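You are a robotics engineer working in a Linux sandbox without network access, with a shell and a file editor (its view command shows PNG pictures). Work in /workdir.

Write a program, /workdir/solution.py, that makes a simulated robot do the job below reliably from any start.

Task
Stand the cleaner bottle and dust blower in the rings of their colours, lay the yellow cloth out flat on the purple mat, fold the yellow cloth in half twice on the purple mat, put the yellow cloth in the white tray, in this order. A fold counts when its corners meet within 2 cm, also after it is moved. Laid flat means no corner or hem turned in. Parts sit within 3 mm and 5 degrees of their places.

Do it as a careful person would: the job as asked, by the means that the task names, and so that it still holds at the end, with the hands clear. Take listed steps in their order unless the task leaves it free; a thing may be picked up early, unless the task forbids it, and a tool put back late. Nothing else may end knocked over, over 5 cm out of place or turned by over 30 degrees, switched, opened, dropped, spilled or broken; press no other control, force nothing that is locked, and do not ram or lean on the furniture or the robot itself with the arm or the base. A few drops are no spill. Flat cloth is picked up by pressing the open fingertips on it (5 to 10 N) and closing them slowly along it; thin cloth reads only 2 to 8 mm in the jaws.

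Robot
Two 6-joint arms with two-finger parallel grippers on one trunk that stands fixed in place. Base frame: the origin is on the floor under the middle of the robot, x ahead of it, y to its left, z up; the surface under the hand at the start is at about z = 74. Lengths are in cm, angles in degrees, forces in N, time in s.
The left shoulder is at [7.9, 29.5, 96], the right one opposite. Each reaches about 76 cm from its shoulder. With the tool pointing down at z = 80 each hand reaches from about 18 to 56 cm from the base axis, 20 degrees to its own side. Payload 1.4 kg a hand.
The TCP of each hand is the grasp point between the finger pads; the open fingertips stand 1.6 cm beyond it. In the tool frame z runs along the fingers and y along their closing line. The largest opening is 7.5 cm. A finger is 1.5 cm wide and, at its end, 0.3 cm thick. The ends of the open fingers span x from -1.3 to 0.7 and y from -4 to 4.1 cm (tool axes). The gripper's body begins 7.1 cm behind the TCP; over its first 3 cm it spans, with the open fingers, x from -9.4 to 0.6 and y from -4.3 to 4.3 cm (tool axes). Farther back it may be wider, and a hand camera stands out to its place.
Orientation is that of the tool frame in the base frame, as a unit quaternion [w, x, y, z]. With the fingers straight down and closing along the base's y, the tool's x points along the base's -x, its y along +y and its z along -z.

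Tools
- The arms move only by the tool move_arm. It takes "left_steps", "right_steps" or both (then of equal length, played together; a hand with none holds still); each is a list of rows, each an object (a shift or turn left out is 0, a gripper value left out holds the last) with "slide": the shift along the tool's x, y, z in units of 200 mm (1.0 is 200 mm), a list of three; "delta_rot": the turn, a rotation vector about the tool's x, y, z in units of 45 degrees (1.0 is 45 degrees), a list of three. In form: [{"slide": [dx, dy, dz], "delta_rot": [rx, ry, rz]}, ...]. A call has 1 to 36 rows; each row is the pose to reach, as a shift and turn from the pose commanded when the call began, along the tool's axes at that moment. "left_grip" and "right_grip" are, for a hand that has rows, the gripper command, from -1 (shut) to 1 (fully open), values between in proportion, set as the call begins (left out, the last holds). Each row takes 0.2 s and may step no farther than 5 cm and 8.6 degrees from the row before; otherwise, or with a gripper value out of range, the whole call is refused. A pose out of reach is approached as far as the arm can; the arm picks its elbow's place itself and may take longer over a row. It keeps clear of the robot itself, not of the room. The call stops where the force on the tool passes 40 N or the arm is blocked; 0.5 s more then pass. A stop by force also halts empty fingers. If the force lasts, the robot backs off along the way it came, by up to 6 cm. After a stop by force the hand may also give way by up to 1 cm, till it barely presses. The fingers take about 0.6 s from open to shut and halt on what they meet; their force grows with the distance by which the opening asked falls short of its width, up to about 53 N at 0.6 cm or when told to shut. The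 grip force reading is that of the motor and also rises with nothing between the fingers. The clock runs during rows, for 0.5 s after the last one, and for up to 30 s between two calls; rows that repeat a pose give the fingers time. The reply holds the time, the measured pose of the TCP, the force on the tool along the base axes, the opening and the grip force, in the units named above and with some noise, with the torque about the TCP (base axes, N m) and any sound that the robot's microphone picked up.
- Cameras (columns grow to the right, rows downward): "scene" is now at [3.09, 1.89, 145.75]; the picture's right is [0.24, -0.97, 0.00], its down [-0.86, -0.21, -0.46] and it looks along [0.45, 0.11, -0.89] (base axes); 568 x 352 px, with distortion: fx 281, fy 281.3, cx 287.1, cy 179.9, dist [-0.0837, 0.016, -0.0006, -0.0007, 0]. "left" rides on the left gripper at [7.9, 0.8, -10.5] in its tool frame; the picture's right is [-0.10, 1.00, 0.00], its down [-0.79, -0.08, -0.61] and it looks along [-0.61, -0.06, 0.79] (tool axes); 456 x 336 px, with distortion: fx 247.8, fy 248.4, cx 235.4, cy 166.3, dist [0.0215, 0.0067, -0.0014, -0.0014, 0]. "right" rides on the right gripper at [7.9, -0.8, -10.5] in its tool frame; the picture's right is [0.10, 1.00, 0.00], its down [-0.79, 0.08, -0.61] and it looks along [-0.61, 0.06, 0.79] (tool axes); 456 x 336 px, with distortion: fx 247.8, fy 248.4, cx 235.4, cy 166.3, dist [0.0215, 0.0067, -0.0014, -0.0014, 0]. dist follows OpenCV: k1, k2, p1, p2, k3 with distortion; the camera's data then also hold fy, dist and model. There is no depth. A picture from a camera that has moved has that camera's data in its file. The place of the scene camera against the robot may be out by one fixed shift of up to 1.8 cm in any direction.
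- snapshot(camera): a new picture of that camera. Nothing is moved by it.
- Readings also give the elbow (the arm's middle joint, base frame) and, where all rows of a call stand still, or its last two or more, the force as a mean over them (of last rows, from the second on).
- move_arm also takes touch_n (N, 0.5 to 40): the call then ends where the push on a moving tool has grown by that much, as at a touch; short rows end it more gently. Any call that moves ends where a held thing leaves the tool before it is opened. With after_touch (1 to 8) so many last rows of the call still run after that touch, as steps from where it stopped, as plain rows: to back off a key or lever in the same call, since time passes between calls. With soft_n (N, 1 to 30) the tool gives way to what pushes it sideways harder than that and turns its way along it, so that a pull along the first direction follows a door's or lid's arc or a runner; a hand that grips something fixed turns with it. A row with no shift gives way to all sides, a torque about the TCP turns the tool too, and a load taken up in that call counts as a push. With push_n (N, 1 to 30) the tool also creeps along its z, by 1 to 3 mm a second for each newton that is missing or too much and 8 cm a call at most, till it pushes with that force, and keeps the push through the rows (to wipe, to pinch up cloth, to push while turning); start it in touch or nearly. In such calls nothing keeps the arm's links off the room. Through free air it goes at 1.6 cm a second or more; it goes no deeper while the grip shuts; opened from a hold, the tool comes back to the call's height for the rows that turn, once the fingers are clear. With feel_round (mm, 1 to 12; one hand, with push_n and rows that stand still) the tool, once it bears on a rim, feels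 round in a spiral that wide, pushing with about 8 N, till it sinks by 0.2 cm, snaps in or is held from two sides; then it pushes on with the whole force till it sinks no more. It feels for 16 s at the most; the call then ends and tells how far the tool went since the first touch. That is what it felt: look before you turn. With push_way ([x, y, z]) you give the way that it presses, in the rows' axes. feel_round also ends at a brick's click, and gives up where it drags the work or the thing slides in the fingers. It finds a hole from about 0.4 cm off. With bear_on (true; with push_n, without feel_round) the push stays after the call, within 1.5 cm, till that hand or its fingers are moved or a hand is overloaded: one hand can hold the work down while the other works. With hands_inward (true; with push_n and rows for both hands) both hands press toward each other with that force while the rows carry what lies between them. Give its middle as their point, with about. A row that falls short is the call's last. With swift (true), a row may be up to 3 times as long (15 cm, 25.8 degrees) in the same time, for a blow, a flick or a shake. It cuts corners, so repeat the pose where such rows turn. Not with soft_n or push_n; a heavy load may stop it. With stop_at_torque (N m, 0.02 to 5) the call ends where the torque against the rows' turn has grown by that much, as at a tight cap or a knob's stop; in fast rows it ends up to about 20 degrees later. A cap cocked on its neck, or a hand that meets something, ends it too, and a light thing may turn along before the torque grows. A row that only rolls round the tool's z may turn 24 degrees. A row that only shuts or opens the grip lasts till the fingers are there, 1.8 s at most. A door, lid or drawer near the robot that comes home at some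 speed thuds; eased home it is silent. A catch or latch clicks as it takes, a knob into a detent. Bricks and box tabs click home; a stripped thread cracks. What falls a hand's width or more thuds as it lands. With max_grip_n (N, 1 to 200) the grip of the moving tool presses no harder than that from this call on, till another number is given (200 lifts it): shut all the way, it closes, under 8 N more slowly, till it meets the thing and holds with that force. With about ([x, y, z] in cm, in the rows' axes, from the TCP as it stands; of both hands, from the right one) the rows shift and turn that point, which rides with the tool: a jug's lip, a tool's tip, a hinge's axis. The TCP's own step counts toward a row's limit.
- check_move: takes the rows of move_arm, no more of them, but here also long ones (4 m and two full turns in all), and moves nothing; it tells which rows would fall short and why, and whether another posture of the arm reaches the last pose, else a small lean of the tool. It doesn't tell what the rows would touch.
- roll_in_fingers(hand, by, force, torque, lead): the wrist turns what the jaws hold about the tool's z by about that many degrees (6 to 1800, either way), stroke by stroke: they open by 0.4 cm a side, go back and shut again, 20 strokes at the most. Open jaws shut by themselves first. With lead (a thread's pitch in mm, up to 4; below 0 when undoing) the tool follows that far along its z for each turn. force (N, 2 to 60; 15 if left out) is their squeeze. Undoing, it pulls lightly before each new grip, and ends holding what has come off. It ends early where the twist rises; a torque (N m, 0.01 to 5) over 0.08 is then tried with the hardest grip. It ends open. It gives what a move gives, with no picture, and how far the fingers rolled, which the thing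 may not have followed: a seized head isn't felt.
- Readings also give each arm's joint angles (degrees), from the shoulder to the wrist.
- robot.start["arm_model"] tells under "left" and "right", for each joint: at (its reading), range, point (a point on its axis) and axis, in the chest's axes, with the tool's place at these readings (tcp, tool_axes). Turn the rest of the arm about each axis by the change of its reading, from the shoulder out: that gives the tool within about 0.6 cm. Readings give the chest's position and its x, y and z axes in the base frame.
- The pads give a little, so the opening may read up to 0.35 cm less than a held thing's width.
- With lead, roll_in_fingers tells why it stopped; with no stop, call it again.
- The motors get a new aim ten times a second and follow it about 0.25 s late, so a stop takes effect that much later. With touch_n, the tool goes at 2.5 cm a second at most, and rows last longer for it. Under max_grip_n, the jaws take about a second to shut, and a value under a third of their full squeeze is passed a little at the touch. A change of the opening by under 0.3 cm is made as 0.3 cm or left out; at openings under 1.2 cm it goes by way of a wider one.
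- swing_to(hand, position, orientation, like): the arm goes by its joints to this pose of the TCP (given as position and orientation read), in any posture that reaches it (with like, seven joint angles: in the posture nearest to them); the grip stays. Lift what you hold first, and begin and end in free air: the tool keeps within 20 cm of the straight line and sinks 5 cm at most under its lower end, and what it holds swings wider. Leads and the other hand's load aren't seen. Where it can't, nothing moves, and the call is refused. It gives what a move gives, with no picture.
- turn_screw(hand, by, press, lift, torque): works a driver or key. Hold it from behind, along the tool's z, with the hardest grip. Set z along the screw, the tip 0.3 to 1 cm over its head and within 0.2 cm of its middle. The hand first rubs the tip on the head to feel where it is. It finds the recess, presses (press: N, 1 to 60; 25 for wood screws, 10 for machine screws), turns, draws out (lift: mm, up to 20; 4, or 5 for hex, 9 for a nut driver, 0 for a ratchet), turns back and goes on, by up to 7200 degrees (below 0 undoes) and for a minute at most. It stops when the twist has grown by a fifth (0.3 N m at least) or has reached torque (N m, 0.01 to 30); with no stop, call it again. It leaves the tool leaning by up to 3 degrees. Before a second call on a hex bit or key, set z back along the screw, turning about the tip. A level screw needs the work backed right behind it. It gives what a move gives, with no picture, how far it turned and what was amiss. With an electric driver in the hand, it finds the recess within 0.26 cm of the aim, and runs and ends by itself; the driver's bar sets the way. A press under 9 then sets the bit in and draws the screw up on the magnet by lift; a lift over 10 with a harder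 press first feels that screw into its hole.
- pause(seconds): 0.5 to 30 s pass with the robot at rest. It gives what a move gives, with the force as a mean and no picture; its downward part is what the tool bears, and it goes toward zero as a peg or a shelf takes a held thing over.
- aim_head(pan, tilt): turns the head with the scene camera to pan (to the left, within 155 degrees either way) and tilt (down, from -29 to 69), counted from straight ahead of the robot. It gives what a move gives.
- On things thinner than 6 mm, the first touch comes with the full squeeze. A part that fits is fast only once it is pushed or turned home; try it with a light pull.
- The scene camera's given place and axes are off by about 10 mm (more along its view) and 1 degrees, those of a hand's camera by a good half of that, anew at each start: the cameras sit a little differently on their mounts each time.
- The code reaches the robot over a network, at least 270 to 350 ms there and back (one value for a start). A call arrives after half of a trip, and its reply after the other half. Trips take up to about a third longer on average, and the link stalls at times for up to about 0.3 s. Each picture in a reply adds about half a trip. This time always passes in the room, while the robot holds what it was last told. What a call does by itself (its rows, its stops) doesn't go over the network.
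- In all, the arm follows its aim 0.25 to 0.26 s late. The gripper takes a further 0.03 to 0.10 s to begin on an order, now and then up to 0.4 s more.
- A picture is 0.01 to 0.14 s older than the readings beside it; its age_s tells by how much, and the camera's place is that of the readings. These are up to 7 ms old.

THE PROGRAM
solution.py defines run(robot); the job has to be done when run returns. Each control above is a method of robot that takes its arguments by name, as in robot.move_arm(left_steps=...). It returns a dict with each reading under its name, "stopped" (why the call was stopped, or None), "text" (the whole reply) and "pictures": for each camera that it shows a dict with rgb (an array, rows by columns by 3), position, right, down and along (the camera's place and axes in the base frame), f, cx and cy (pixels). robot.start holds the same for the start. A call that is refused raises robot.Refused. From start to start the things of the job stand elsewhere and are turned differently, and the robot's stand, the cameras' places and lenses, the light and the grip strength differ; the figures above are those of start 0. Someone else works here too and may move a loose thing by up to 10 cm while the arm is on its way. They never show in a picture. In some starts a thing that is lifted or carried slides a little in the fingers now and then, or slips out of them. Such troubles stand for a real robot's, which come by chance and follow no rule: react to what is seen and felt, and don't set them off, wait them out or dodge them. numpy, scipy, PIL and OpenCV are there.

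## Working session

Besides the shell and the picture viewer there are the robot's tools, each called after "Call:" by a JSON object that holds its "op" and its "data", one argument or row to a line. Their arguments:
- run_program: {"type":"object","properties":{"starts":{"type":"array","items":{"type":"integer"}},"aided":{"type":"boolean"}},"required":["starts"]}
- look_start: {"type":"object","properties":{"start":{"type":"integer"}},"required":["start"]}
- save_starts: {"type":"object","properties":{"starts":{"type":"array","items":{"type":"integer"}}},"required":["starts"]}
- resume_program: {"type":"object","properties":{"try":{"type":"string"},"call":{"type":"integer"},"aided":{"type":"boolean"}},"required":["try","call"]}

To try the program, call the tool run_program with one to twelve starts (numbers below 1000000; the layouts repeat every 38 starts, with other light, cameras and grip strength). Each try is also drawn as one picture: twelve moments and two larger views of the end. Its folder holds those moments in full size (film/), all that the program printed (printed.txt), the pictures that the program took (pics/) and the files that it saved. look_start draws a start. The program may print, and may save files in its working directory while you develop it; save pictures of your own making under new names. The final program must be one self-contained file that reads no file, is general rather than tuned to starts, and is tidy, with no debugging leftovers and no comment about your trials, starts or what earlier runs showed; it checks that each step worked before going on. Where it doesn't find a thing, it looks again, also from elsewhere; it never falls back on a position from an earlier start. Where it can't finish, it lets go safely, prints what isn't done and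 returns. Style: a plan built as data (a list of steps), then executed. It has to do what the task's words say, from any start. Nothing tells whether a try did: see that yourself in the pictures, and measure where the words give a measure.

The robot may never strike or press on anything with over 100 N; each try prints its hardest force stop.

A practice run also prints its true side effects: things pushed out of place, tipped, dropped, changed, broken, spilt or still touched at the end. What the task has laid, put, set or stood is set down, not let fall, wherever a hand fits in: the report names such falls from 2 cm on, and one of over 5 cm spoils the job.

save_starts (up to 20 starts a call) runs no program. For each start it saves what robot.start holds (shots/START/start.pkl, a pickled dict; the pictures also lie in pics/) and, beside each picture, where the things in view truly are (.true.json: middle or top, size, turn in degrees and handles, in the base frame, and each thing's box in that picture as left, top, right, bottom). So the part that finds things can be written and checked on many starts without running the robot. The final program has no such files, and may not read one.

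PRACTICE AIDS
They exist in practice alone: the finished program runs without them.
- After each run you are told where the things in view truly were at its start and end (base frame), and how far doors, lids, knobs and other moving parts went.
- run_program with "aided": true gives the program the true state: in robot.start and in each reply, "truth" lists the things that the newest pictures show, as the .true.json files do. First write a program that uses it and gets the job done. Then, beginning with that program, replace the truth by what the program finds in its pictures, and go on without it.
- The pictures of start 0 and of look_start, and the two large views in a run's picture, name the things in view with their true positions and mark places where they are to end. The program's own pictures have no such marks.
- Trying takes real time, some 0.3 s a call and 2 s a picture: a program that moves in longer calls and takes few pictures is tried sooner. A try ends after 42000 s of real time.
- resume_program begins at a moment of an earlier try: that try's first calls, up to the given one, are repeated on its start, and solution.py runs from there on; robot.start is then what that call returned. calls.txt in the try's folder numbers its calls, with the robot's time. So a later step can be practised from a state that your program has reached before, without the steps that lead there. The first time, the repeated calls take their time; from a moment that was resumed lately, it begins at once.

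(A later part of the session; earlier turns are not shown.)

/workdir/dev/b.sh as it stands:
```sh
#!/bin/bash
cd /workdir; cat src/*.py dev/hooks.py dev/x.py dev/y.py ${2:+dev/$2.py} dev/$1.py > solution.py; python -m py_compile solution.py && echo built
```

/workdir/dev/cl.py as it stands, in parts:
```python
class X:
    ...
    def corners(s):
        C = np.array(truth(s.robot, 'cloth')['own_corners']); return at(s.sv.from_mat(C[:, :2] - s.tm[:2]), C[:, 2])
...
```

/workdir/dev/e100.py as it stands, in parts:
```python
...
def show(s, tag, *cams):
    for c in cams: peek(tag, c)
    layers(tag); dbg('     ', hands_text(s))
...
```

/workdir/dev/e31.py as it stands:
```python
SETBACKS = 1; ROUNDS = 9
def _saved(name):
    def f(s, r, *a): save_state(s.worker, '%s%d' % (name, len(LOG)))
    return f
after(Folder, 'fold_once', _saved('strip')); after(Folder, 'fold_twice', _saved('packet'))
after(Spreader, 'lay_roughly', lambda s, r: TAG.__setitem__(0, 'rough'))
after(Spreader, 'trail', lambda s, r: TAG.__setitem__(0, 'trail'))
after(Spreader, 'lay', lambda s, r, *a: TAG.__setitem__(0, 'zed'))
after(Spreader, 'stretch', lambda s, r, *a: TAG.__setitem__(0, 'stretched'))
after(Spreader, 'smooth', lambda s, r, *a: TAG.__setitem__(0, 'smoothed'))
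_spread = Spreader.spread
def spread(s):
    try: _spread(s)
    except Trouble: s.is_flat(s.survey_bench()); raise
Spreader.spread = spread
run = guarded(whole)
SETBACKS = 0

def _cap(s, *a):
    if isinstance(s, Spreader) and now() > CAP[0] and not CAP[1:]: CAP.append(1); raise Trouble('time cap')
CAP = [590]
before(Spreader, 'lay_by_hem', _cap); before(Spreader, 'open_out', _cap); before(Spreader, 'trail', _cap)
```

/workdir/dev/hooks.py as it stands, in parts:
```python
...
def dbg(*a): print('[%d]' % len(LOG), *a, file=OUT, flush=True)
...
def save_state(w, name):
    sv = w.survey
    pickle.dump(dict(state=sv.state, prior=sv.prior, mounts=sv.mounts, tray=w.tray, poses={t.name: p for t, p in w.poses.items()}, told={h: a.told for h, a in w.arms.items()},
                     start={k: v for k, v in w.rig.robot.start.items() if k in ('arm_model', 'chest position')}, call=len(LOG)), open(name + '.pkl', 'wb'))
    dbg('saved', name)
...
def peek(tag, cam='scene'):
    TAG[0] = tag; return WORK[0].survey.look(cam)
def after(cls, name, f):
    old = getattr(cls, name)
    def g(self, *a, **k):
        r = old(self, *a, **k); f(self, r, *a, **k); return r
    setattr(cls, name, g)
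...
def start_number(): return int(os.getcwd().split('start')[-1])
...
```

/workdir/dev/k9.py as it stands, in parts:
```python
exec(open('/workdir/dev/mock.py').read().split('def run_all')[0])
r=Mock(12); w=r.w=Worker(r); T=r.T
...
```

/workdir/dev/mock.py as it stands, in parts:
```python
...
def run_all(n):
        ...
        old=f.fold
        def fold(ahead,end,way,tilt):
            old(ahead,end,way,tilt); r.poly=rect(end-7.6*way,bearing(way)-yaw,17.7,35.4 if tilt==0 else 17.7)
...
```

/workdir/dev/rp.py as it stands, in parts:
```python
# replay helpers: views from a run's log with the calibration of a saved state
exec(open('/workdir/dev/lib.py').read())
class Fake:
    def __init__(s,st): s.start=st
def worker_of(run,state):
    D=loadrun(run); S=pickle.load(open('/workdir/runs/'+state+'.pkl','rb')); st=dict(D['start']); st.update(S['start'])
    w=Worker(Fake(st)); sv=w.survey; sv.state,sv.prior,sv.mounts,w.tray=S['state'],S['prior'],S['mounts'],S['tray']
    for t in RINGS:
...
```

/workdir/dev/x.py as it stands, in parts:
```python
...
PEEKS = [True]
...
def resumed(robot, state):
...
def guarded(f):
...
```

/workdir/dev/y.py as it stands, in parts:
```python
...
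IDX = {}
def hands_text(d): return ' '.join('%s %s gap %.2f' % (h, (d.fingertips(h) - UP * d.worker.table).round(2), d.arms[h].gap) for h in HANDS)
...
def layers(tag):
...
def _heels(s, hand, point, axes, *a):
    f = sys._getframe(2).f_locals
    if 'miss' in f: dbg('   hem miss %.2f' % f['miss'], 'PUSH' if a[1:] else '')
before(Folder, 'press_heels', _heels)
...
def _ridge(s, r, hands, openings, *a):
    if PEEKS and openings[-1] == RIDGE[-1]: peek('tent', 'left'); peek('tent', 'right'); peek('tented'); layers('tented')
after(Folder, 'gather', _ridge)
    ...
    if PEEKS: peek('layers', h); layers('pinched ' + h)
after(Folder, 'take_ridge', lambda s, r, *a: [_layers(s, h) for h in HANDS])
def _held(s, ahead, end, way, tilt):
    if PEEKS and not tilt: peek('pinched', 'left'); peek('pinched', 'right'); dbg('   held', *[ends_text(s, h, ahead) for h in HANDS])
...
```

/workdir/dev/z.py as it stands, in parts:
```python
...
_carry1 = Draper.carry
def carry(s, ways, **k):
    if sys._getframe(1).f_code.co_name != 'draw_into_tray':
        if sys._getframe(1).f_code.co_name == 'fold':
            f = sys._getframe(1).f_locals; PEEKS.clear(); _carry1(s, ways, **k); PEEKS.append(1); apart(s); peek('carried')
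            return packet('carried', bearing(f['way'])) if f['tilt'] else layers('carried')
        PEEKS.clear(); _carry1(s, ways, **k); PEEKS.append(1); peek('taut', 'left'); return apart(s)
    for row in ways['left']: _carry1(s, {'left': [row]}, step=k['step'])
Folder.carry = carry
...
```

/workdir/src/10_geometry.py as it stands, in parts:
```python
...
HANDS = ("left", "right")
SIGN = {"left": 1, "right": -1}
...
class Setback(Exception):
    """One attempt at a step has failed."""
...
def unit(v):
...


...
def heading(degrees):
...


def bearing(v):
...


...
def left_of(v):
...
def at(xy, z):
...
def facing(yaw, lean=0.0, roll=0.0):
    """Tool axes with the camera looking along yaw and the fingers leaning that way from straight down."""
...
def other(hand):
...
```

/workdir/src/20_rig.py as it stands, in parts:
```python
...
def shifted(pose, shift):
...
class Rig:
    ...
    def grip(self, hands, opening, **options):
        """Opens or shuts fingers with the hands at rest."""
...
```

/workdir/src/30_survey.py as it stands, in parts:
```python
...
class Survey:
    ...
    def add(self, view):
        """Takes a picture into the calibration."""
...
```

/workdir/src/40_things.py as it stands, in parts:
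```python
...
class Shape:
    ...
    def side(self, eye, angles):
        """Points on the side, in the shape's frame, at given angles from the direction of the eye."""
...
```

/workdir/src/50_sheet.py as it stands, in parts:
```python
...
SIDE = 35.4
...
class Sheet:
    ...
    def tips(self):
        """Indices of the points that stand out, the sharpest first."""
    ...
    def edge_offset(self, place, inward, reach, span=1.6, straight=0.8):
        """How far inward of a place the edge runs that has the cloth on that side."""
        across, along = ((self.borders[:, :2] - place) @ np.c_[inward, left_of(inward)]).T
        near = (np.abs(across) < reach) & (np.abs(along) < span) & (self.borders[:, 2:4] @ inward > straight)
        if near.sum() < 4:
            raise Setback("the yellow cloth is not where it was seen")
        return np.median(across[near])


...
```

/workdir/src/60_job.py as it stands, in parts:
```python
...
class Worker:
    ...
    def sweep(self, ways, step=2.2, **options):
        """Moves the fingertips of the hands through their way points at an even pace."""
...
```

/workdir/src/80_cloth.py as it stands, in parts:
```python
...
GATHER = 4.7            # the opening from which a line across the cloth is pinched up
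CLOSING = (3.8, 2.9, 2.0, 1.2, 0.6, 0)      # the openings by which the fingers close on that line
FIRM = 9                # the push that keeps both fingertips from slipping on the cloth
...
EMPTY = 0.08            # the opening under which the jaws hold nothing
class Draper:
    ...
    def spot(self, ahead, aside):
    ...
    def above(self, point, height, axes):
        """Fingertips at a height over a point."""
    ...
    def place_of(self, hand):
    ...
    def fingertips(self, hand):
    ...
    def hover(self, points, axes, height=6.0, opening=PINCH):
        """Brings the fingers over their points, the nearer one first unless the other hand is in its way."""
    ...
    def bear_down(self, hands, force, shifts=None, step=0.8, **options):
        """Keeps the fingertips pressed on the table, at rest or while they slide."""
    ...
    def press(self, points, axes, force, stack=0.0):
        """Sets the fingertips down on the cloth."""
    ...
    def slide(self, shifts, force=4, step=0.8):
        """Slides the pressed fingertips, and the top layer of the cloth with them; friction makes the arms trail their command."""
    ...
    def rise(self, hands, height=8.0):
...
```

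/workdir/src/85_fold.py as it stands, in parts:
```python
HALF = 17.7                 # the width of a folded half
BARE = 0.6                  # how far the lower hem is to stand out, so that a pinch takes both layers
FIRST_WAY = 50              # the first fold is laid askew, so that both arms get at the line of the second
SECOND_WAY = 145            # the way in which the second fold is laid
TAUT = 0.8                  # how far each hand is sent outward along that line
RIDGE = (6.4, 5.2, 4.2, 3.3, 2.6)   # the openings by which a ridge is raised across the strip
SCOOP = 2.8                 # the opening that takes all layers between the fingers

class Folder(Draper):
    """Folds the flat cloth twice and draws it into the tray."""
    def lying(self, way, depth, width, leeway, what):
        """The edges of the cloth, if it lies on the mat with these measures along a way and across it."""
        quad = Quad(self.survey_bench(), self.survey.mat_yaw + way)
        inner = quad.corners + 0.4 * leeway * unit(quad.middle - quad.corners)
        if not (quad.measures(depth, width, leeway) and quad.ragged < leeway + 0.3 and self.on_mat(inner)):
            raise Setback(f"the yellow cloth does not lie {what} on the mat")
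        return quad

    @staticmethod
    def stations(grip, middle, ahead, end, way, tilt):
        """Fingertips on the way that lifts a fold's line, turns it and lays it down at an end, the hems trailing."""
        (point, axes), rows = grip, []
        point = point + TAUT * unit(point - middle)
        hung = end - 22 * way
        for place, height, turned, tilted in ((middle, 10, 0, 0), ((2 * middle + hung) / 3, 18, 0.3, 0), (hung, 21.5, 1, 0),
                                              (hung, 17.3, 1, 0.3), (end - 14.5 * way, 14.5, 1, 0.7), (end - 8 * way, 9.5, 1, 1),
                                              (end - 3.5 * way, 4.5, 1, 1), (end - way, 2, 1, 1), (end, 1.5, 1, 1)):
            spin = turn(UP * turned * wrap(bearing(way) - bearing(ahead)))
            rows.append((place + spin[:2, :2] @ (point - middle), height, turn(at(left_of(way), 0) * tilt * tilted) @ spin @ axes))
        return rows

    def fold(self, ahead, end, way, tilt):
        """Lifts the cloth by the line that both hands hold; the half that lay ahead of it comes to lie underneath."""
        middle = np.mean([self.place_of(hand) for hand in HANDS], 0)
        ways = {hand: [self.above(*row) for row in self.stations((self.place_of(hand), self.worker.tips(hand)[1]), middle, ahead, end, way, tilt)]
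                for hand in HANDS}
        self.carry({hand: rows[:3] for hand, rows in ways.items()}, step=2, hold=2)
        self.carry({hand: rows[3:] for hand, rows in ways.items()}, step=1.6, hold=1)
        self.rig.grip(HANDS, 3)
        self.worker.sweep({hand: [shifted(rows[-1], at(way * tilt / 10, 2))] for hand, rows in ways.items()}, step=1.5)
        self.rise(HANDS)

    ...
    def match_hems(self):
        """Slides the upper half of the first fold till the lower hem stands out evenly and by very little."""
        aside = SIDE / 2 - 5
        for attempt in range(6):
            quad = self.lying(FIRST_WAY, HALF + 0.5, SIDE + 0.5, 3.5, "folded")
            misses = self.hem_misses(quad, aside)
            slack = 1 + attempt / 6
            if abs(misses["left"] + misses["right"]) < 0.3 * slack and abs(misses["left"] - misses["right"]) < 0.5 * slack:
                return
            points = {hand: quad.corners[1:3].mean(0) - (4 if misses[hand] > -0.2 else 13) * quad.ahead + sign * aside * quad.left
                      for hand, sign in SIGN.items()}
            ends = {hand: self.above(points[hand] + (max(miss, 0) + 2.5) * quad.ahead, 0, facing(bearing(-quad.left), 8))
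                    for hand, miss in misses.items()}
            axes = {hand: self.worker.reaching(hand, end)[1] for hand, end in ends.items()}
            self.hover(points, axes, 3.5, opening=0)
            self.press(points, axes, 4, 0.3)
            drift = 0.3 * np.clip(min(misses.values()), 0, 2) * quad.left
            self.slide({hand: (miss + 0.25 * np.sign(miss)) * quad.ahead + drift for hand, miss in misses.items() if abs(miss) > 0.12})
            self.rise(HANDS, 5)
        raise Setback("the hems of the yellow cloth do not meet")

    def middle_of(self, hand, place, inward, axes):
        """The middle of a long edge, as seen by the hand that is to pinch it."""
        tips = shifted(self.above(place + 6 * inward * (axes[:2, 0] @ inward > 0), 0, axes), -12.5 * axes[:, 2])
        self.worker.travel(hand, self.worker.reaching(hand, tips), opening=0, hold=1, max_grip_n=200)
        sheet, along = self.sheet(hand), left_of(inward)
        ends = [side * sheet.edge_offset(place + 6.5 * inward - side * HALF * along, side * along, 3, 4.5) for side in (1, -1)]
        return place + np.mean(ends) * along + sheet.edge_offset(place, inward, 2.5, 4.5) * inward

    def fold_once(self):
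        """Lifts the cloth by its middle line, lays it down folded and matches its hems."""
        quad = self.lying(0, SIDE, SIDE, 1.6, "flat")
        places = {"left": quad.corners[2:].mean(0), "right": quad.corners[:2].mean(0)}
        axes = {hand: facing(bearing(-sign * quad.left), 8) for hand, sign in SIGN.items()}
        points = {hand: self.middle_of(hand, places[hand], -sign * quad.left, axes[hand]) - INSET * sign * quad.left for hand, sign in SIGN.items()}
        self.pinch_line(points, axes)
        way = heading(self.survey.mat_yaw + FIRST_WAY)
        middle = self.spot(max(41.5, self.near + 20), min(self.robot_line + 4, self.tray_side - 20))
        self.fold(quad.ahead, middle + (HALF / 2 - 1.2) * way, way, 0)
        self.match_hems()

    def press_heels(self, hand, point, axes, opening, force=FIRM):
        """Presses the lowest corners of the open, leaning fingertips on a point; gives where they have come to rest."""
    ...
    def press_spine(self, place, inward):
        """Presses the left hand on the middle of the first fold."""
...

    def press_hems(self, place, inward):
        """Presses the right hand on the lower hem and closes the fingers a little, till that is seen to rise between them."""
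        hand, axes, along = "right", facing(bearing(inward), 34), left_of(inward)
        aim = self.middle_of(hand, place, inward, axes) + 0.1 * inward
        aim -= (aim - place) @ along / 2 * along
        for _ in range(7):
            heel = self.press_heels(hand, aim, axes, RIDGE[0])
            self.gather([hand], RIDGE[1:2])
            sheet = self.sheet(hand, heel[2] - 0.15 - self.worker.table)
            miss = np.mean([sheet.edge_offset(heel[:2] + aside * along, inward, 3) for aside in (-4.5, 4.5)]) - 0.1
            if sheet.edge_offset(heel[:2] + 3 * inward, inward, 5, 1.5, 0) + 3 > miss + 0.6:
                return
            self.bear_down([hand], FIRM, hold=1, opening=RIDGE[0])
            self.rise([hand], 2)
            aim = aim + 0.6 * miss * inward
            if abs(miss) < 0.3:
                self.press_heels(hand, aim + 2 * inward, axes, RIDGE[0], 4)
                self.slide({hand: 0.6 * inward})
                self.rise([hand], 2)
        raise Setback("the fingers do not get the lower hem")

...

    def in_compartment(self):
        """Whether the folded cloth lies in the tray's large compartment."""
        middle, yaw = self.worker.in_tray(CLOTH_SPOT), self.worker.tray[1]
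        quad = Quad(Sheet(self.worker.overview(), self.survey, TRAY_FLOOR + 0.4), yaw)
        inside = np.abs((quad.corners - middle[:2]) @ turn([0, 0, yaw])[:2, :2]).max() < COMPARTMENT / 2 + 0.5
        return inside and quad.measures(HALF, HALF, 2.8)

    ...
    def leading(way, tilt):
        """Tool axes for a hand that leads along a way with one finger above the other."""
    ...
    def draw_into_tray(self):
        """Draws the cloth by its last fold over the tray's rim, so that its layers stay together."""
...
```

```bash
cd /workdir && sed -n '1,13p' dev/e100.py > dev/e102.py && cat >> dev/e102.py <<'EOF'
BARE = .9
def gather(self, hands, openings, force=FIRM):
    places = {hand: self.fingertips(hand)[:2] for hand in hands}
    for opening in openings:
        self.bear_down(hands, force, {hand: 1.5 * (place - self.fingertips(hand)[:2]) for hand, place in places.items()}, hold=1 if opening else 5, opening=opening)
def guide(self, goals):
    for share in (1, .8, .8):
        misses = {hand: goal - self.fingertips(hand) for hand, goal in goals.items()}
        if max(map(length, misses.values())) > .3:
            self.worker.sweep({hand: [shifted(self.worker.tips(hand), share * miss)] for hand, miss in misses.items()}, step=0.6)
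def twice(s):
    w = s.worker
    quad = s.lying(FIRST_WAY, HALF, SIDE, 2.2, "folded"); a = quad.ahead
    spine = s.press_spine(quad.corners[1:3].mean(0), -a)
    place, axes, along = quad.corners[[0, 3]].mean(0), facing(bearing(a), 34), left_of(a)
    aim = s.middle_of('right', place, a, axes) + 0.35 * a
    aim -= (aim - place) @ along / 2 * along
    s.press_heels('right', aim, axes, 5.6)
    show(s, 'heels', 'right')
    gather(s, ['right'], (4.7,))
    gather(s, HANDS, CLOSING[:2])
    show(s, 'tent', 'right', 'left')
    gather(s, HANDS, CLOSING[2:])
    show(s, 'shut', 'right', 'left', 'scene')
    P = {h: s.fingertips(h) for h in HANDS}
    guide(s, {h: P[h] + at(.3 * g * a, 1) for h, g in SIGN.items()})
    show(s, 'up', 'right')
    s.rig.grip(['right'], 1.8)
    guide(s, {'right': P['right'] + at(1.3 * a, .7)})
    show(s, 'slid', 'right')
    s.rig.grip(['right'], 0)
    s.held.update(HANDS)
    show(s, 'held', 'right', 'scene')
    end = s.spot(38.5, min(s.robot_line + 8, s.tray_side - 20))
    s.fold(quad.left, end, heading(s.survey.mat_yaw + SECOND_WAY), 30)
    s.lying(SECOND_WAY, HALF, HALF, 2.2, "folded twice")
def scoop(self, quad):
    edge, way, axes = quad.corners[1:3].mean(0) + 1.2 * quad.left, quad.ahead, self.leading(bearing(quad.ahead), 57)
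    lower = axes[:, 1] * (SCOOP / 2 + 0.3)
    start = edge + 1.3 * way - lower[:2]
    self.hover({"left": start + way}, {"left": axes}, 5, SCOOP)
    self.press({"left": start}, {"left": axes}, 3, -lower[2])
    self.slide({"left": -3.3 * way}, 3, step=0.2)
    peek('scoop', 'left'); dbg(hands_text(self))
    self.slide({"left": .8 * way}, 3, step=0.3)
    peek('scoop', 'left'); dbg(hands_text(self))
    self.rig.grip(["left"], 0)
    peek('scoop', 'left'); dbg(hands_text(self))
    self.held.add("left")
    return (edge - self.fingertips("left")[:2]) @ way
Folder.scoop = scoop
def go(robot):
    w = resumed(robot, '144_start%d/stood' % start_number()); d = Folder(w)
    IDX.update(eval(next(l for l in open('/workdir/runs/144_start%d/dbg.txt' % start_number()) if 'corners {' in l).split('corners')[1]))
    d.match_hems(); dbg('matched')
    twice(d); save_state(w, 'packet')
    d.draw_into_tray()
run = guarded(go)
EOF
bash dev/b.sh e102 z
```

```text
built
```

Call:
{"op": "resume_program", "data": {
  "try": "144_start17",
  "call": 246,
  "aided": true
}}

```text
start 17: the program ran to its end; ended at 757 s after 134 calls; force stops 0; side effects: none; picture: runs/148_start17/film.png
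truly, at the start (base frame, cm): blue screen cleaner bottle middle [48.7, -5.1, 81.2], turned -162.0 degrees; red dust blower middle [48.8, 9.2, 80.4], turned 52.0 degrees; yellow cloth middle [52.7, -32.6, 75.7], its own corners [[50.0, -27.2, 74.1], [43.7, -36.0, 74.3], [59.5, -34.9, 74.1], [55.4, -25.3, 74.1]], 26% lying open; purple mat top [54.6, 3.6, 74.0], turned -90.0 degrees; white tray top [36.8, 41.9, 74.4], turned -90.0 degrees; white tray middle [40.6, 41.9, 75.8], turned -90.0 degrees; red-taped hard disk middle [37.6, 69.8, 79.6], turned -90.0 degrees; disk holder middle [37.6, 69.8, 75.6], turned -90.0 degrees; hard disk middle [37.6, 83.2, 80.4], turned -90.0 degrees
truly, at the end (base frame, cm): blue screen cleaner bottle middle [53.0, 47.0, 81.6], turned -102.0 degrees; red dust blower middle [52.8, 37.0, 80.8], turned 86.0 degrees; yellow cloth middle [37.3, 42.4, 74.8], its own corners [[28.9, 33.6, 74.6], [28.9, 33.6, 74.5], [28.5, 34.9, 74.5], [29.1, 35.7, 75.0]], 27% lying open; purple mat top [54.6, 3.6, 74.0], turned -90.0 degrees; white tray top [36.8, 41.9, 74.4], turned -90.0 degrees; white tray middle [40.6, 41.9, 75.8], turned -90.0 degrees; red-taped hard disk middle [37.6, 69.8, 79.6], turned -90.0 degrees; disk holder middle [37.6, 69.8, 75.6], turned -90.0 degrees
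```

```bash
cd /workdir; grep -v "^\S*\s*<\|margin\|lying" runs/148_start17/dbg.txt | cut -c1-150; python dev/tv.py x.85 c6 148_start17 heels tent shut up slid held carried folded_twice scoop
```

```text
[2] >> strip L [0.15 0.13] R [0.41 0.75] lens T 34.8 B 35.4 z [0.2 0.1 0.3 0.1]
[4]    misses L 0.65 R 0.10
[11]    pressed left off [-0.01 -0.04] h -0.01 right off [0.   0.12] h -0.01
[11]    slide left [36. 17.] by [0.6 0.7]
[19] >> strip L [0.81 0.44] R [0.34 0.83] lens T 35.1 B 35.4 z [0.2 0.1 0.3 0.1]
[21]    misses L 0.25 R 0.10
[28]    pressed left off [ 0.  -0.1] h -0.02 right off [-0.02  0.29] h 0.03
[28]    slide left [36. 17.] by [0.3 0.4]
[35] >> strip L [0.81 0.44] R [0.34 0.83] lens T 35.1 B 35.4 z [0.2 0.1 0.3 0.1]
[37]    misses L 0.30 R 0.10
[44]    pressed left off [-0.03 -0.09] h 0.00 right off [-0.11  0.3 ] h -0.00
[44]    slide left [36. 17.] by [0.3 0.4]
[51] >> strip L [0.81 0.44] R [0.42 0.89] lens T 35.0 B 35.4 z [0.2 0.1 0.3 0.1]
[53]    misses L 0.25 R 0.05
[53] matched
[55] >> strip L [0.81 0.44] R [0.42 0.89] lens T 35.0 B 35.4 z [0.2 0.1 0.3 0.1]
[57]    middle left along 0.25 in -0.21 true along -0.00
[62]    pressed left off [ 0.11 -0.15] h 0.13
[64]    middle right along 0.79 in -0.15 true along 0.29
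[69]    pressed right off [-0.39  0.07] h 0.26
[70] >> heels L [0.73 0.38] R [0.48 0.82] lens T 34.4 B 34.9 z [0.2 0.1 0.3 0.1]
[70]       left [47.91 10.64  0.13] gap 4.65 right [37.32 -0.35  0.26] gap 5.54
[75] >> tent L [0.82 0.58] R [0.62 0.81] lens T 32.5 B 32.7 z [0.1 0.1 0.3 0.1]
[75]       left [47.58 10.59  0.09] gap 2.81 right [37.75 -0.09  0.23] gap 2.68
[82] >> shut L [0.66 0.31] R [0.69 0.73] lens T 31.5 B 32.0 z [0.2 0.1 0.3 0.1]
[82]       left [47.59 10.48  0.07] gap 0.21 right [37.92  0.04  0.23] gap 0.31
[86] >> up L [0.67 0.45] R [0.62 0.81] lens T 31.6 B 32.0 z [0.2 0.1 0.4 0.1]
[86]       left [47.88 10.98  0.68] gap 0.21 right [37.45 -0.38  1.06] gap 0.29
[89] >> slid L [0.65 0.16] R [0.63 0.8 ] lens T 31.2 B 31.8 z [0.2 0.1 0.3 0.1]
[89]       left [48.02 11.08  0.69] gap 0.21 right [38.8  1.   1. ] gap 1.79
[92] >> held L [ 0.55 -0.18] R [-0.01  2.91] lens T 28.6 B 31.7 z [0.3 0.1 0.3 0.1]
[92]       left [48.05 11.1   0.7 ] gap 0.21 right [38.89  0.99  0.99] gap 0.39
[93]    apart told 13.86 is 13.66 left [65.03 -3.28 18.86] gap 0.21 right [ 57.09 -14.4   19.63] gap 0.39
[94] >> carried max 2.97 (-0.0 0.0 4.3) (-0.2 -0.3 3.3) (0.6 -0.8 3.3) (1.9 -1.7 4.9)
[95]    apart told 13.86 is 14.81 left [43.03 13.91  1.  ] gap 0.21 right [34.05  2.13  1.33] gap 0.39
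[96] >> carried max 1.84 (-0.0 0.0 0.1) (1.4 -0.6 0.1) (1.4 -0.3 0.1) (-0.3 -0.5 0.6)
[101] >> PACKET max 1.84 (-0.0 0.0 0.1) (1.4 -0.6 0.1) (1.4 -0.3 0.1) (-0.3 -0.5 0.6)
[101] saved packet
[101] -- draw_into_tray () t=707
[102] >> PACKET max 1.84 (-0.0 0.0 0.1) (1.4 -0.6 0.1) (1.4 -0.3 0.1) (-0.3 -0.5 0.6)
[107]    pressed left off [-0.27 -0.15] h 1.09
[107]    slide left [36.  8.] by [ 2.7 -1.9]
[110] left [39.24  5.3   1.06] gap 2.81 right [ 24.51 -34.18  24.99] gap 7.46
[110]    slide left [39.  6.] by [-0.7  0.5]
[114] left [38.64  5.76  1.04] gap 2.81 right [ 24.51 -34.18  24.99] gap 7.46
[116] left [38.55  5.85  0.62] gap 0.29 right [ 24.51 -34.18  24.99] gap 7.46
[118] >> drawn max 1.97 (-0.0 0.0 0.1) (0.6 -1.4 0.1) (0.7 -1.1 0.1) (-0.7 -0.0 0.6)
[120] >> drawn max 1.96 (-0.0 0.0 0.1) (1.2 -1.0 0.1) (1.3 -0.7 0.2) (-0.6 -0.4 0.6)
[122] >> drawn max 1.88 (-0.0 0.0 0.1) (1.4 -0.7 0.1) (1.4 -0.4 0.2) (-0.4 -0.5 0.6)
[124] >> drawn max 2.11 (-0.0 0.0 1.9) (0.7 -0.5 1.1) (0.9 -0.3 1.5) (-0.4 -0.4 2.9)
[126] >> drawn max 2.17 (-0.0 0.0 0.5) (1.3 -0.4 0.5) (1.2 -0.4 0.6) (-0.8 -0.6 1.0)
[131] == TRAY True max 2.17 (1.2 0.5 1.0) (-0.7 -0.5 0.6) (-0.7 -0.5 0.5) (0.2 0.5 0.5) t=752
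[131] >> TRAY max 2.17 (-0.0 0.0 0.5) (1.3 -0.4 0.5) (1.3 -0.4 0.6) (-0.8 -0.6 1.0)
[134] == END t=756
```

View /workdir/view/a.png

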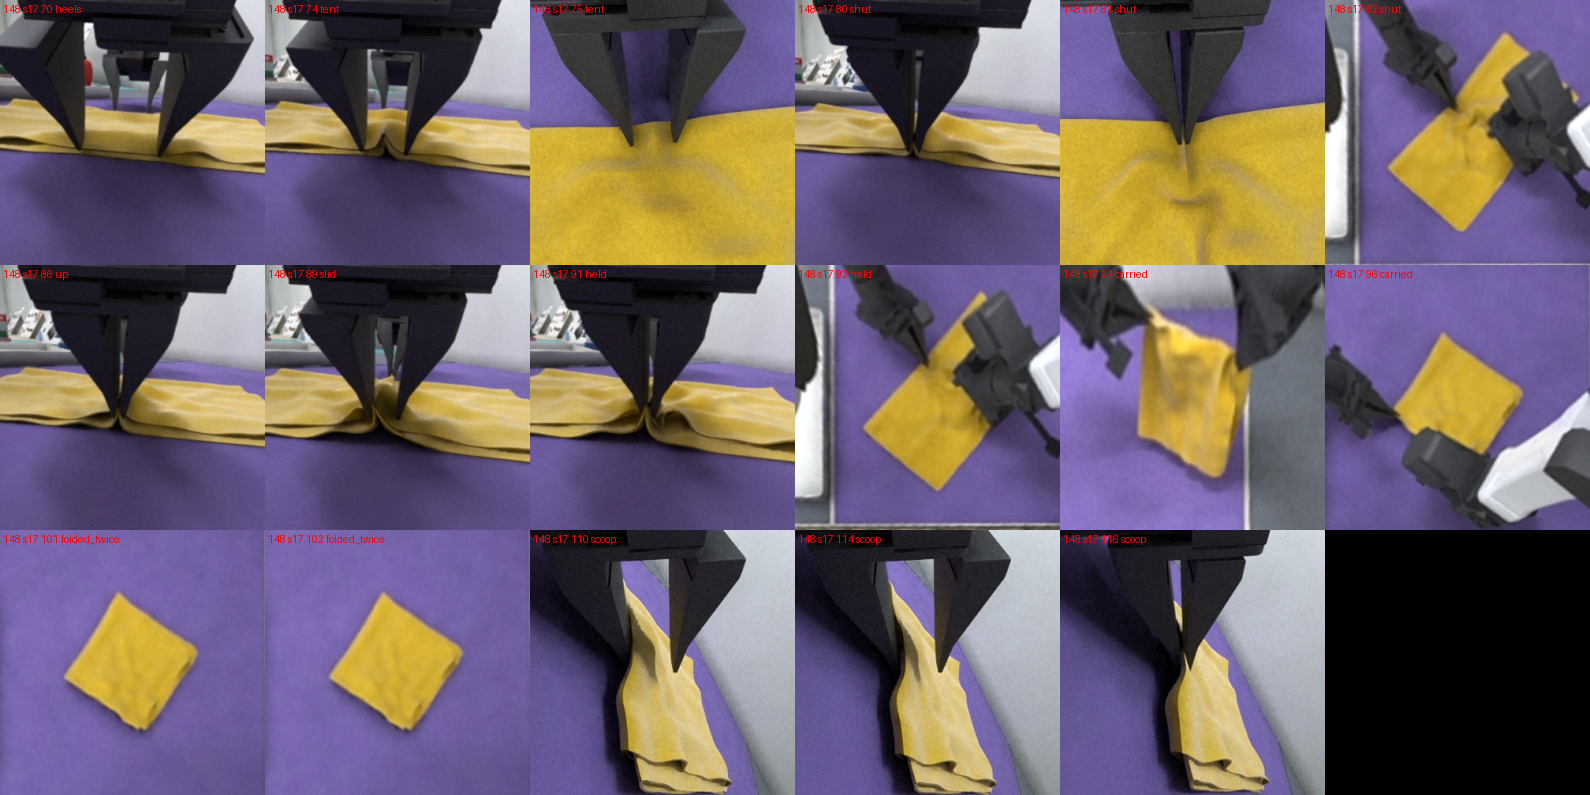

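```bash
cd /workdir && python - <<'EOF'
import re
p='src/85_fold.py'; s=open(p).read()
def rep(a,b):
    global s
    assert s.count(a)==1,a
    s=s.replace(a,b)
rep("BARE = 0.6  ","BARE = 0.85 ")
rep("RIDGE = (6.4, 5.2, 4.2, 3.3, 2.6)   # the openings by which a ridge is raised across the strip\n","ASTRIDE = 5.8               # the opening from which the lower hem is pinched up\n")
rep("def stations(grip, middle, ahead, end, way, tilt):","def stations(grip, middle, ahead, end, way, run_up, tilt):")
rep("hung = end - 22 * way","hung = end - run_up * way")
rep("(end - 14.5 * way, 14.5, 1, 0.7)","(end - 14 * way, 14.1, 1, 0.7)")
rep("def fold(self, ahead, end, way, tilt):","def fold(self, ahead, end, way, run_up, tilt):")
rep("""        middle = np.mean([self.place_of(hand) for hand in HANDS], 0)
        ways = {hand: [self.above(*row) for row in self.stations((self.place_of(hand), self.worker.tips(hand)[1]), middle, ahead, end, way, tilt)]
                for hand in HANDS}
""","""        grips = {hand: (self.place_of(hand), self.worker.tips(hand)[1]) for hand in HANDS}
        middle = np.mean([point for point, _ in grips.values()], 0)
        ways = {hand: [self.above(*row) for row in self.stations(grip, middle, ahead, end, way, run_up, tilt)] for hand, grip in grips.items()}
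""")
rep("< 0.3 * slack and","< 0.4 * slack and")
rep("* way, way, 0)","* way, way, 22, 0)")
rep("""        ends = [side * sheet.edge_offset(place + 6.5 * inward - side * HALF * along, side * along, 3, 4.5) for side in (1, -1)]
        return place + np.mean(ends) * along + sheet.edge_offset(place, inward, 2.5, 4.5) * inward
""","""        ends = [side * sheet.edge_offset(place + 6.5 * inward - side * HALF * along, side * along, 3, 4.5) for side in (1, -1)]
        return place + np.nan_to_num([np.mean(ends), sheet.edge_offset(place, inward, 2.5, 4.5)]) @ [along, inward]
""")
a=s.index("    def press_hems"); b=s.index("    def in_compartment")
s=s[:a]+'''    def press_hems(self, aim, inward, axes):
        """Presses the right hand on the lower hem and closes the fingers a little, till that is seen to rise between them."""
        hand, along = "right", left_of(inward)
        for _ in range(7):
            heel = self.press_heels(hand, aim, axes, ASTRIDE)
            self.gather([hand], (GATHER,))
            sheet = self.sheet(hand, heel[2] - 0.15 - self.worker.table)
            edge = np.mean([sheet.edge_offset(heel[:2] + aside * along, inward, 3) for aside in (-4.5, 4.5)])
            if np.isnan(edge):
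                break
            if edge < 0.8 and sheet.edge_offset(heel[:2] + 3 * inward, inward, 5, 1.5, 0) + 3 > edge + 0.5:
                return
            self.bear_down([hand], FIRM, hold=1, opening=ASTRIDE)
            self.rise([hand], 2.5)
            aim = aim + 0.6 * (edge + 0.1) * inward
            if abs(edge + 0.1) < 0.3:
                self.press_heels(hand, aim + 2 * inward, axes, ASTRIDE, 4)
                self.slide({hand: 0.6 * inward})
                self.rise([hand], 2.5)
        raise Setback("the fingers do not get the lower hem")

    def pinch_ridge(self, heels, axes):
        """Shuts both pressed hands on the ridge between them; one that this leaves empty pinches once more, farther in."""
        self.gather(HANDS, CLOSING)
        for hand, farther in zip(HANDS, (1, 0.6)):
            if self.arms[hand].gap < EMPTY:
                self.rise([hand], 2.5)
                self.press_heels(hand, heels[hand] + farther * unit(heels[other(hand)] - heels[hand]), axes[hand], GATHER)
                self.gather([hand], CLOSING)
        self.held.update(HANDS)
        self.carry({hand: [shifted(self.worker.tips(hand), at(0.4 * unit(heels[hand] - heels[other(hand)]), 2))] for hand in HANDS}, step=0.6)

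    def fold_twice(self):
        """Raises a ridge across the middle of the strip, takes it at both ends and lays the strip down by that line."""
        quad = self.lying(FIRST_WAY, HALF, SIDE, 2.2, "folded")
        heels, axes = {}, {"right": facing(bearing(quad.ahead), 34)}
        heels["left"], axes["left"] = self.press_spine(quad.corners[1:3].mean(0), -quad.ahead)
        place = quad.corners[[0, 3]].mean(0)
        seen = self.middle_of("right", place, quad.ahead, axes["right"])
        heels["right"] = seen + 0.3 * quad.ahead - (seen - place) @ quad.left / 2 * quad.left
        self.press_hems(heels["right"], quad.ahead, axes["right"])
        self.pinch_ridge(heels, axes)
        end = self.spot(max(38.5, self.near + 9), min(self.robot_line + 8, self.tray_side - 20))
        self.fold(quad.left, end, heading(self.survey.mat_yaw + SECOND_WAY), 28, 30)
        self.lying(SECOND_WAY, HALF, HALF, 2.2, "folded twice")

'''+s[b:]
rep("""step=0.2)
""","""step=0.2)
        self.slide({"left": 0.8 * way}, 3, step=0.3)
""")
rep("inner = quad.corners + 0.4 * leeway","inner = quad.corners + 0.7 * leeway")
open(p,'w').write(s)
p='src/50_sheet.py'; s=open(p).read()
rep("""the edge runs that has the cloth on that side.""","""the edge runs that has the cloth on that side; not a number if none is seen.""")
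rep("""        if near.sum() < 4:
            raise Setback("the yellow cloth is not where it was seen")
        return np.median(across[near])
""","""        return np.median(across[near]) if near.sum() > 3 else math.nan
""")
open(p,'w').write(s)
p='src/80_cloth.py'; s=open(p).read()
rep("""        for opening in openings:
            self.bear_down(hands, force, hold=1 if opening else 5, opening=opening)
""","""        places = {hand: self.fingertips(hand)[:2] for hand in hands}
        for opening in openings:
            shifts = {hand: 1.5 * (place - self.fingertips(hand)[:2]) for hand, place in places.items()}
            self.bear_down(hands, force, shifts, hold=1 if opening else 5, opening=opening)
""")
open(p,'w').write(s)
p='dev/y.py'; s=open(p).read()
rep("""    if PEEKS and openings[-1] == RIDGE[-1]: peek('tent', 'left'); peek('tent', 'right'); peek('tented'); layers('tented')""",
"""    if PEEKS and sys._getframe(2).f_code.co_name == 'pinch_ridge': dbg('   shut', hands_text(s))""")
rep("after(Folder, 'take_ridge',","after(Folder, 'pinch_ridge',")
rep("def _held(s, ahead, end, way, tilt):","def _held(s, ahead, end, way, run_up, tilt):")
rep("if 'miss' in f: dbg('   hem miss %.2f' % f['miss']","if 'edge' in f: dbg('   hem miss %.2f' % f['edge']")
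open(p,'w').write(s)
p='dev/z.py'; s=open(p).read()
rep("peek('taut', 'left'); ","")
rep("    for row in ways['left']: _carry1(s, {'left': [row]}, step=k['step'])","    _carry1(s, ways, **k)")
open(p,'w').write(s)
p='dev/mock.py'; s=open(p).read()
rep("def fold(ahead,end,way,tilt):","def fold(ahead,end,way,ru,tilt):"); rep("old(ahead,end,way,tilt)","old(ahead,end,way,ru,tilt)")
open(p,'w').write(s)
EOF
grep -n "lying folded\|SETBACK" runs/144_start29/dbg.txt | cut -c1-200 | tail -4; grep -n "SETBACK" -B3 runs/144_start7/dbg.txt | cut -c1-200 | tail -5; python dev/mock.py F 0 5 27 29 2 28
```

```text
77:[249]    lying folded ang [107.  80. 104.  98.] tipsides [17.4 35.9 17.6 35.1] sides [17.6 35.7 18.1 35.7] ragged 0.8 blunt [0.6 0.3 0.5 0.4] mid [41.7  4.5] yaw 50
83:[265]    lying folded ang [102.  89.  98.  97.] tipsides [17.3 35.6 17.6 35.6] sides [17.7 35.8 17.8 35.7] ragged 0.3 blunt [0.5 0.2 0.2 0.3] mid [42.5  5.5] yaw 49
89:[281]    lying folded ang [101.  92. 106.  99.] tipsides [17.3 35.4 17.3 35.1] sides [17.7 36.1 17.6 35.3] ragged 0.4 blunt [0.5 0.1 0.5 0.3] mid [42.8  5.9] yaw 47
90:[281]   !! SETBACK the yellow cloth does not lie folded on the mat lying<lying<lying<match_hems
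126-[395]   <folded> t=806 open 0.52 top 1.6 (50.5 -12.2 0.1) (24.0 11.6 0.1) (24.7 11.0 0.3) (51.9 -11.3 0.2) sides [35.7  0.9 35.2  1.7]
127-[395]    lying folded ang [120. 108.  99. 100.] tipsides [17.2 35.5 17.3 35.3] sides [18.  36.4 17.8 36.2] ragged 0.6 blunt [1.  0.6 0.2 0.5] mid [43.1  5.9] yaw 48
128-[395] >> strip L [ 0.02 -0.92] R [ 1.61 -0.44] lens T 35.2 B 35.7 z [0.3 0.1 0.2 0.1]
129:[397]   !! SETBACK the yellow cloth is not where it was seen edge_offset<middle_of<g<press_spine
start 0 mat [54.6  8.6] tray [-14.   38.3]
   reach True [40, 42]
   flat True
     park<overview<survey_bench<lying<match_hems<fold_once<step {'left free': '-0.4@11/16'}
   fold1 ok 110s
     fold<fold<fold_twice<step {'right free': '-0.1@1/3'}
     rise<fold<fold<fold_twice<step {'right free': '-0.1@0/4'}
   fold2 ok 73s
     grip<draw_into_tray<step {'left free': '-0.4@0/1'}
     draw_into_tray<step {'left free': '-0.3@0/6'}
   tray ok 38s
start 5 mat [59.6  3.6] tray [-14.   38.3]
   reach True [41, 41]
   flat True
     hover<match_hems<fold_once<step {'room': '-0.4@14/17'}
     press<match_hems<fold_once<step {'room': '-0.3@0/1'}
     press<match_hems<fold_once<step {'room': '-0.3@0/3'}
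     bear_down<settle<press<match_hems<fold_once<step {'room': '-0.3@0/4'}
     bear_down<settle<press<match_hems<fold_once<step {'room': '-0.3@0/4'}
     bear_down<slide<match_hems<fold_once<step {'room': '-0.3@0/3'}
     bear_down<slide<match_hems<fold_once<step {'room': '-0.3@0/1'}
     rise<match_hems<fold_once<step {'room': '-0.3@1/3'}
   fold1 ok 112s
     fold<fold<fold_twice<step {'right free': '-0.1@1/3'}
     rise<fold<fold<fold_twice<step {'right free': '-0.1@0/4'}
   fold2 ok 76s
     grip<draw_into_tray<step {'left free': '-0.5@0/1'}
     draw_into_tray<step {'left free': '-0.5@0/6'}
   tray ok 38s
start 27 mat [54.6 -6.4] tray [-14.   38.3]
   reach True [42, 40]
   flat True
   fold1 ok 113s
     grip<fold<fold<fold_twice<step {'left free': '-0.7@0/1'}
     fold<fold<fold_twice<step {'left free': '-0.4@0/3', 'right free': '-0.1@1/3'}
     rise<fold<fold<fold_twice<step {'right free': '-0.1@0/4'}
   fold2 ok 73s
     grip<draw_into_tray<step {'left free': '-0.8@0/1'}
     draw_into_tray<step {'left free': '-0.8@0/6'}
   tray ok 37s
start 29 mat [49.6 -1.4] tray [-14.   38.3]
   reach True [41, 41]
   flat True
     park<overview<survey_bench<lying<match_hems<fold_once<step {'left free': '-0.4@11/16'}
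   fold1 ok 111s
     grip<fold<fold<fold_twice<step {'left free': '-0.7@0/1'}
     fold<fold<fold_twice<step {'left free': '-0.4@0/3', 'right free': '-0.1@1/3'}
     rise<fold<fold<fold_twice<step {'right free': '-0.1@0/4'}
   fold2 ok 73s
     grip<draw_into_tray<step {'left free': '-0.8@0/1'}
     draw_into_tray<step {'left free': '-0.8@0/6'}
   tray ok 37s
start 2 mat [49.6  8.6] tray [-14.   38.3]
   reach True [40, 42]
   flat True
     park<overview<survey_bench<lying<match_hems<fold_once<step {'left free': '-0.4@11/16'}
   fold1 ok 110s
     fold<fold<fold_twice<step {'right free': '-0.1@1/3'}
     rise<fold<fold<fold_twice<step {'right free': '-0.1@0/4'}
   fold2 ok 73s
     grip<draw_into_tray<step {'left free': '-0.6@0/1'}
     draw_into_tray<step {'left free': '-0.6@0/6'}
   tray ok 38s
start 28 mat [54.6  8.6] tray [-9.6 20.1]
   reach True [42, 40]
   flat True
   fold1 ok 111s
     grip<fold<fold<fold_twice<step {'left free': '-0.7@0/1'}
     fold<fold<fold_twice<step {'left free': '-0.4@0/3', 'right free': '-0.1@1/3'}
     rise<fold<fold<fold_twice<step {'right free': '-0.1@0/4'}
   fold2 ok 74s
     grip<draw_into_tray<step {'left free': '-0.8@0/1'}
     draw_into_tray<step {'left free': '-0.8@0/6'}
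   tray ok 37s
```

```bash
cd /workdir && sed -i 's/max(38.5, self.near + 9), min(self.robot_line + 8, self.tray_side - 20)/max(39, self.near + 9), min(self.robot_line + 8, self.tray_side - 21)/; s/min(self.robot_line + 4, self.tray_side - 20))/min(self.robot_line + 4, self.tray_side - 21.5))/' src/85_fold.py && sed -i 's/CAP = \[590\]/CAP = [520]/' dev/e31.py && python dev/mock.py F 27 28 | grep -v "free" ; mkdir -p old/v15 && cp src/*.py old/v15/ && bash dev/b.sh e31 z
```

```text
start 27 mat [54.6 -6.4] tray [-14.   38.3]
   reach True [42, 40]
   flat True
   fold1 ok 114s
   fold2 ok 74s
   tray ok 37s
start 28 mat [54.6  8.6] tray [-9.6 20.1]
   reach True [42, 40]
   flat True
   fold1 ok 112s
   fold2 ok 76s
   tray ok 39s
built
```

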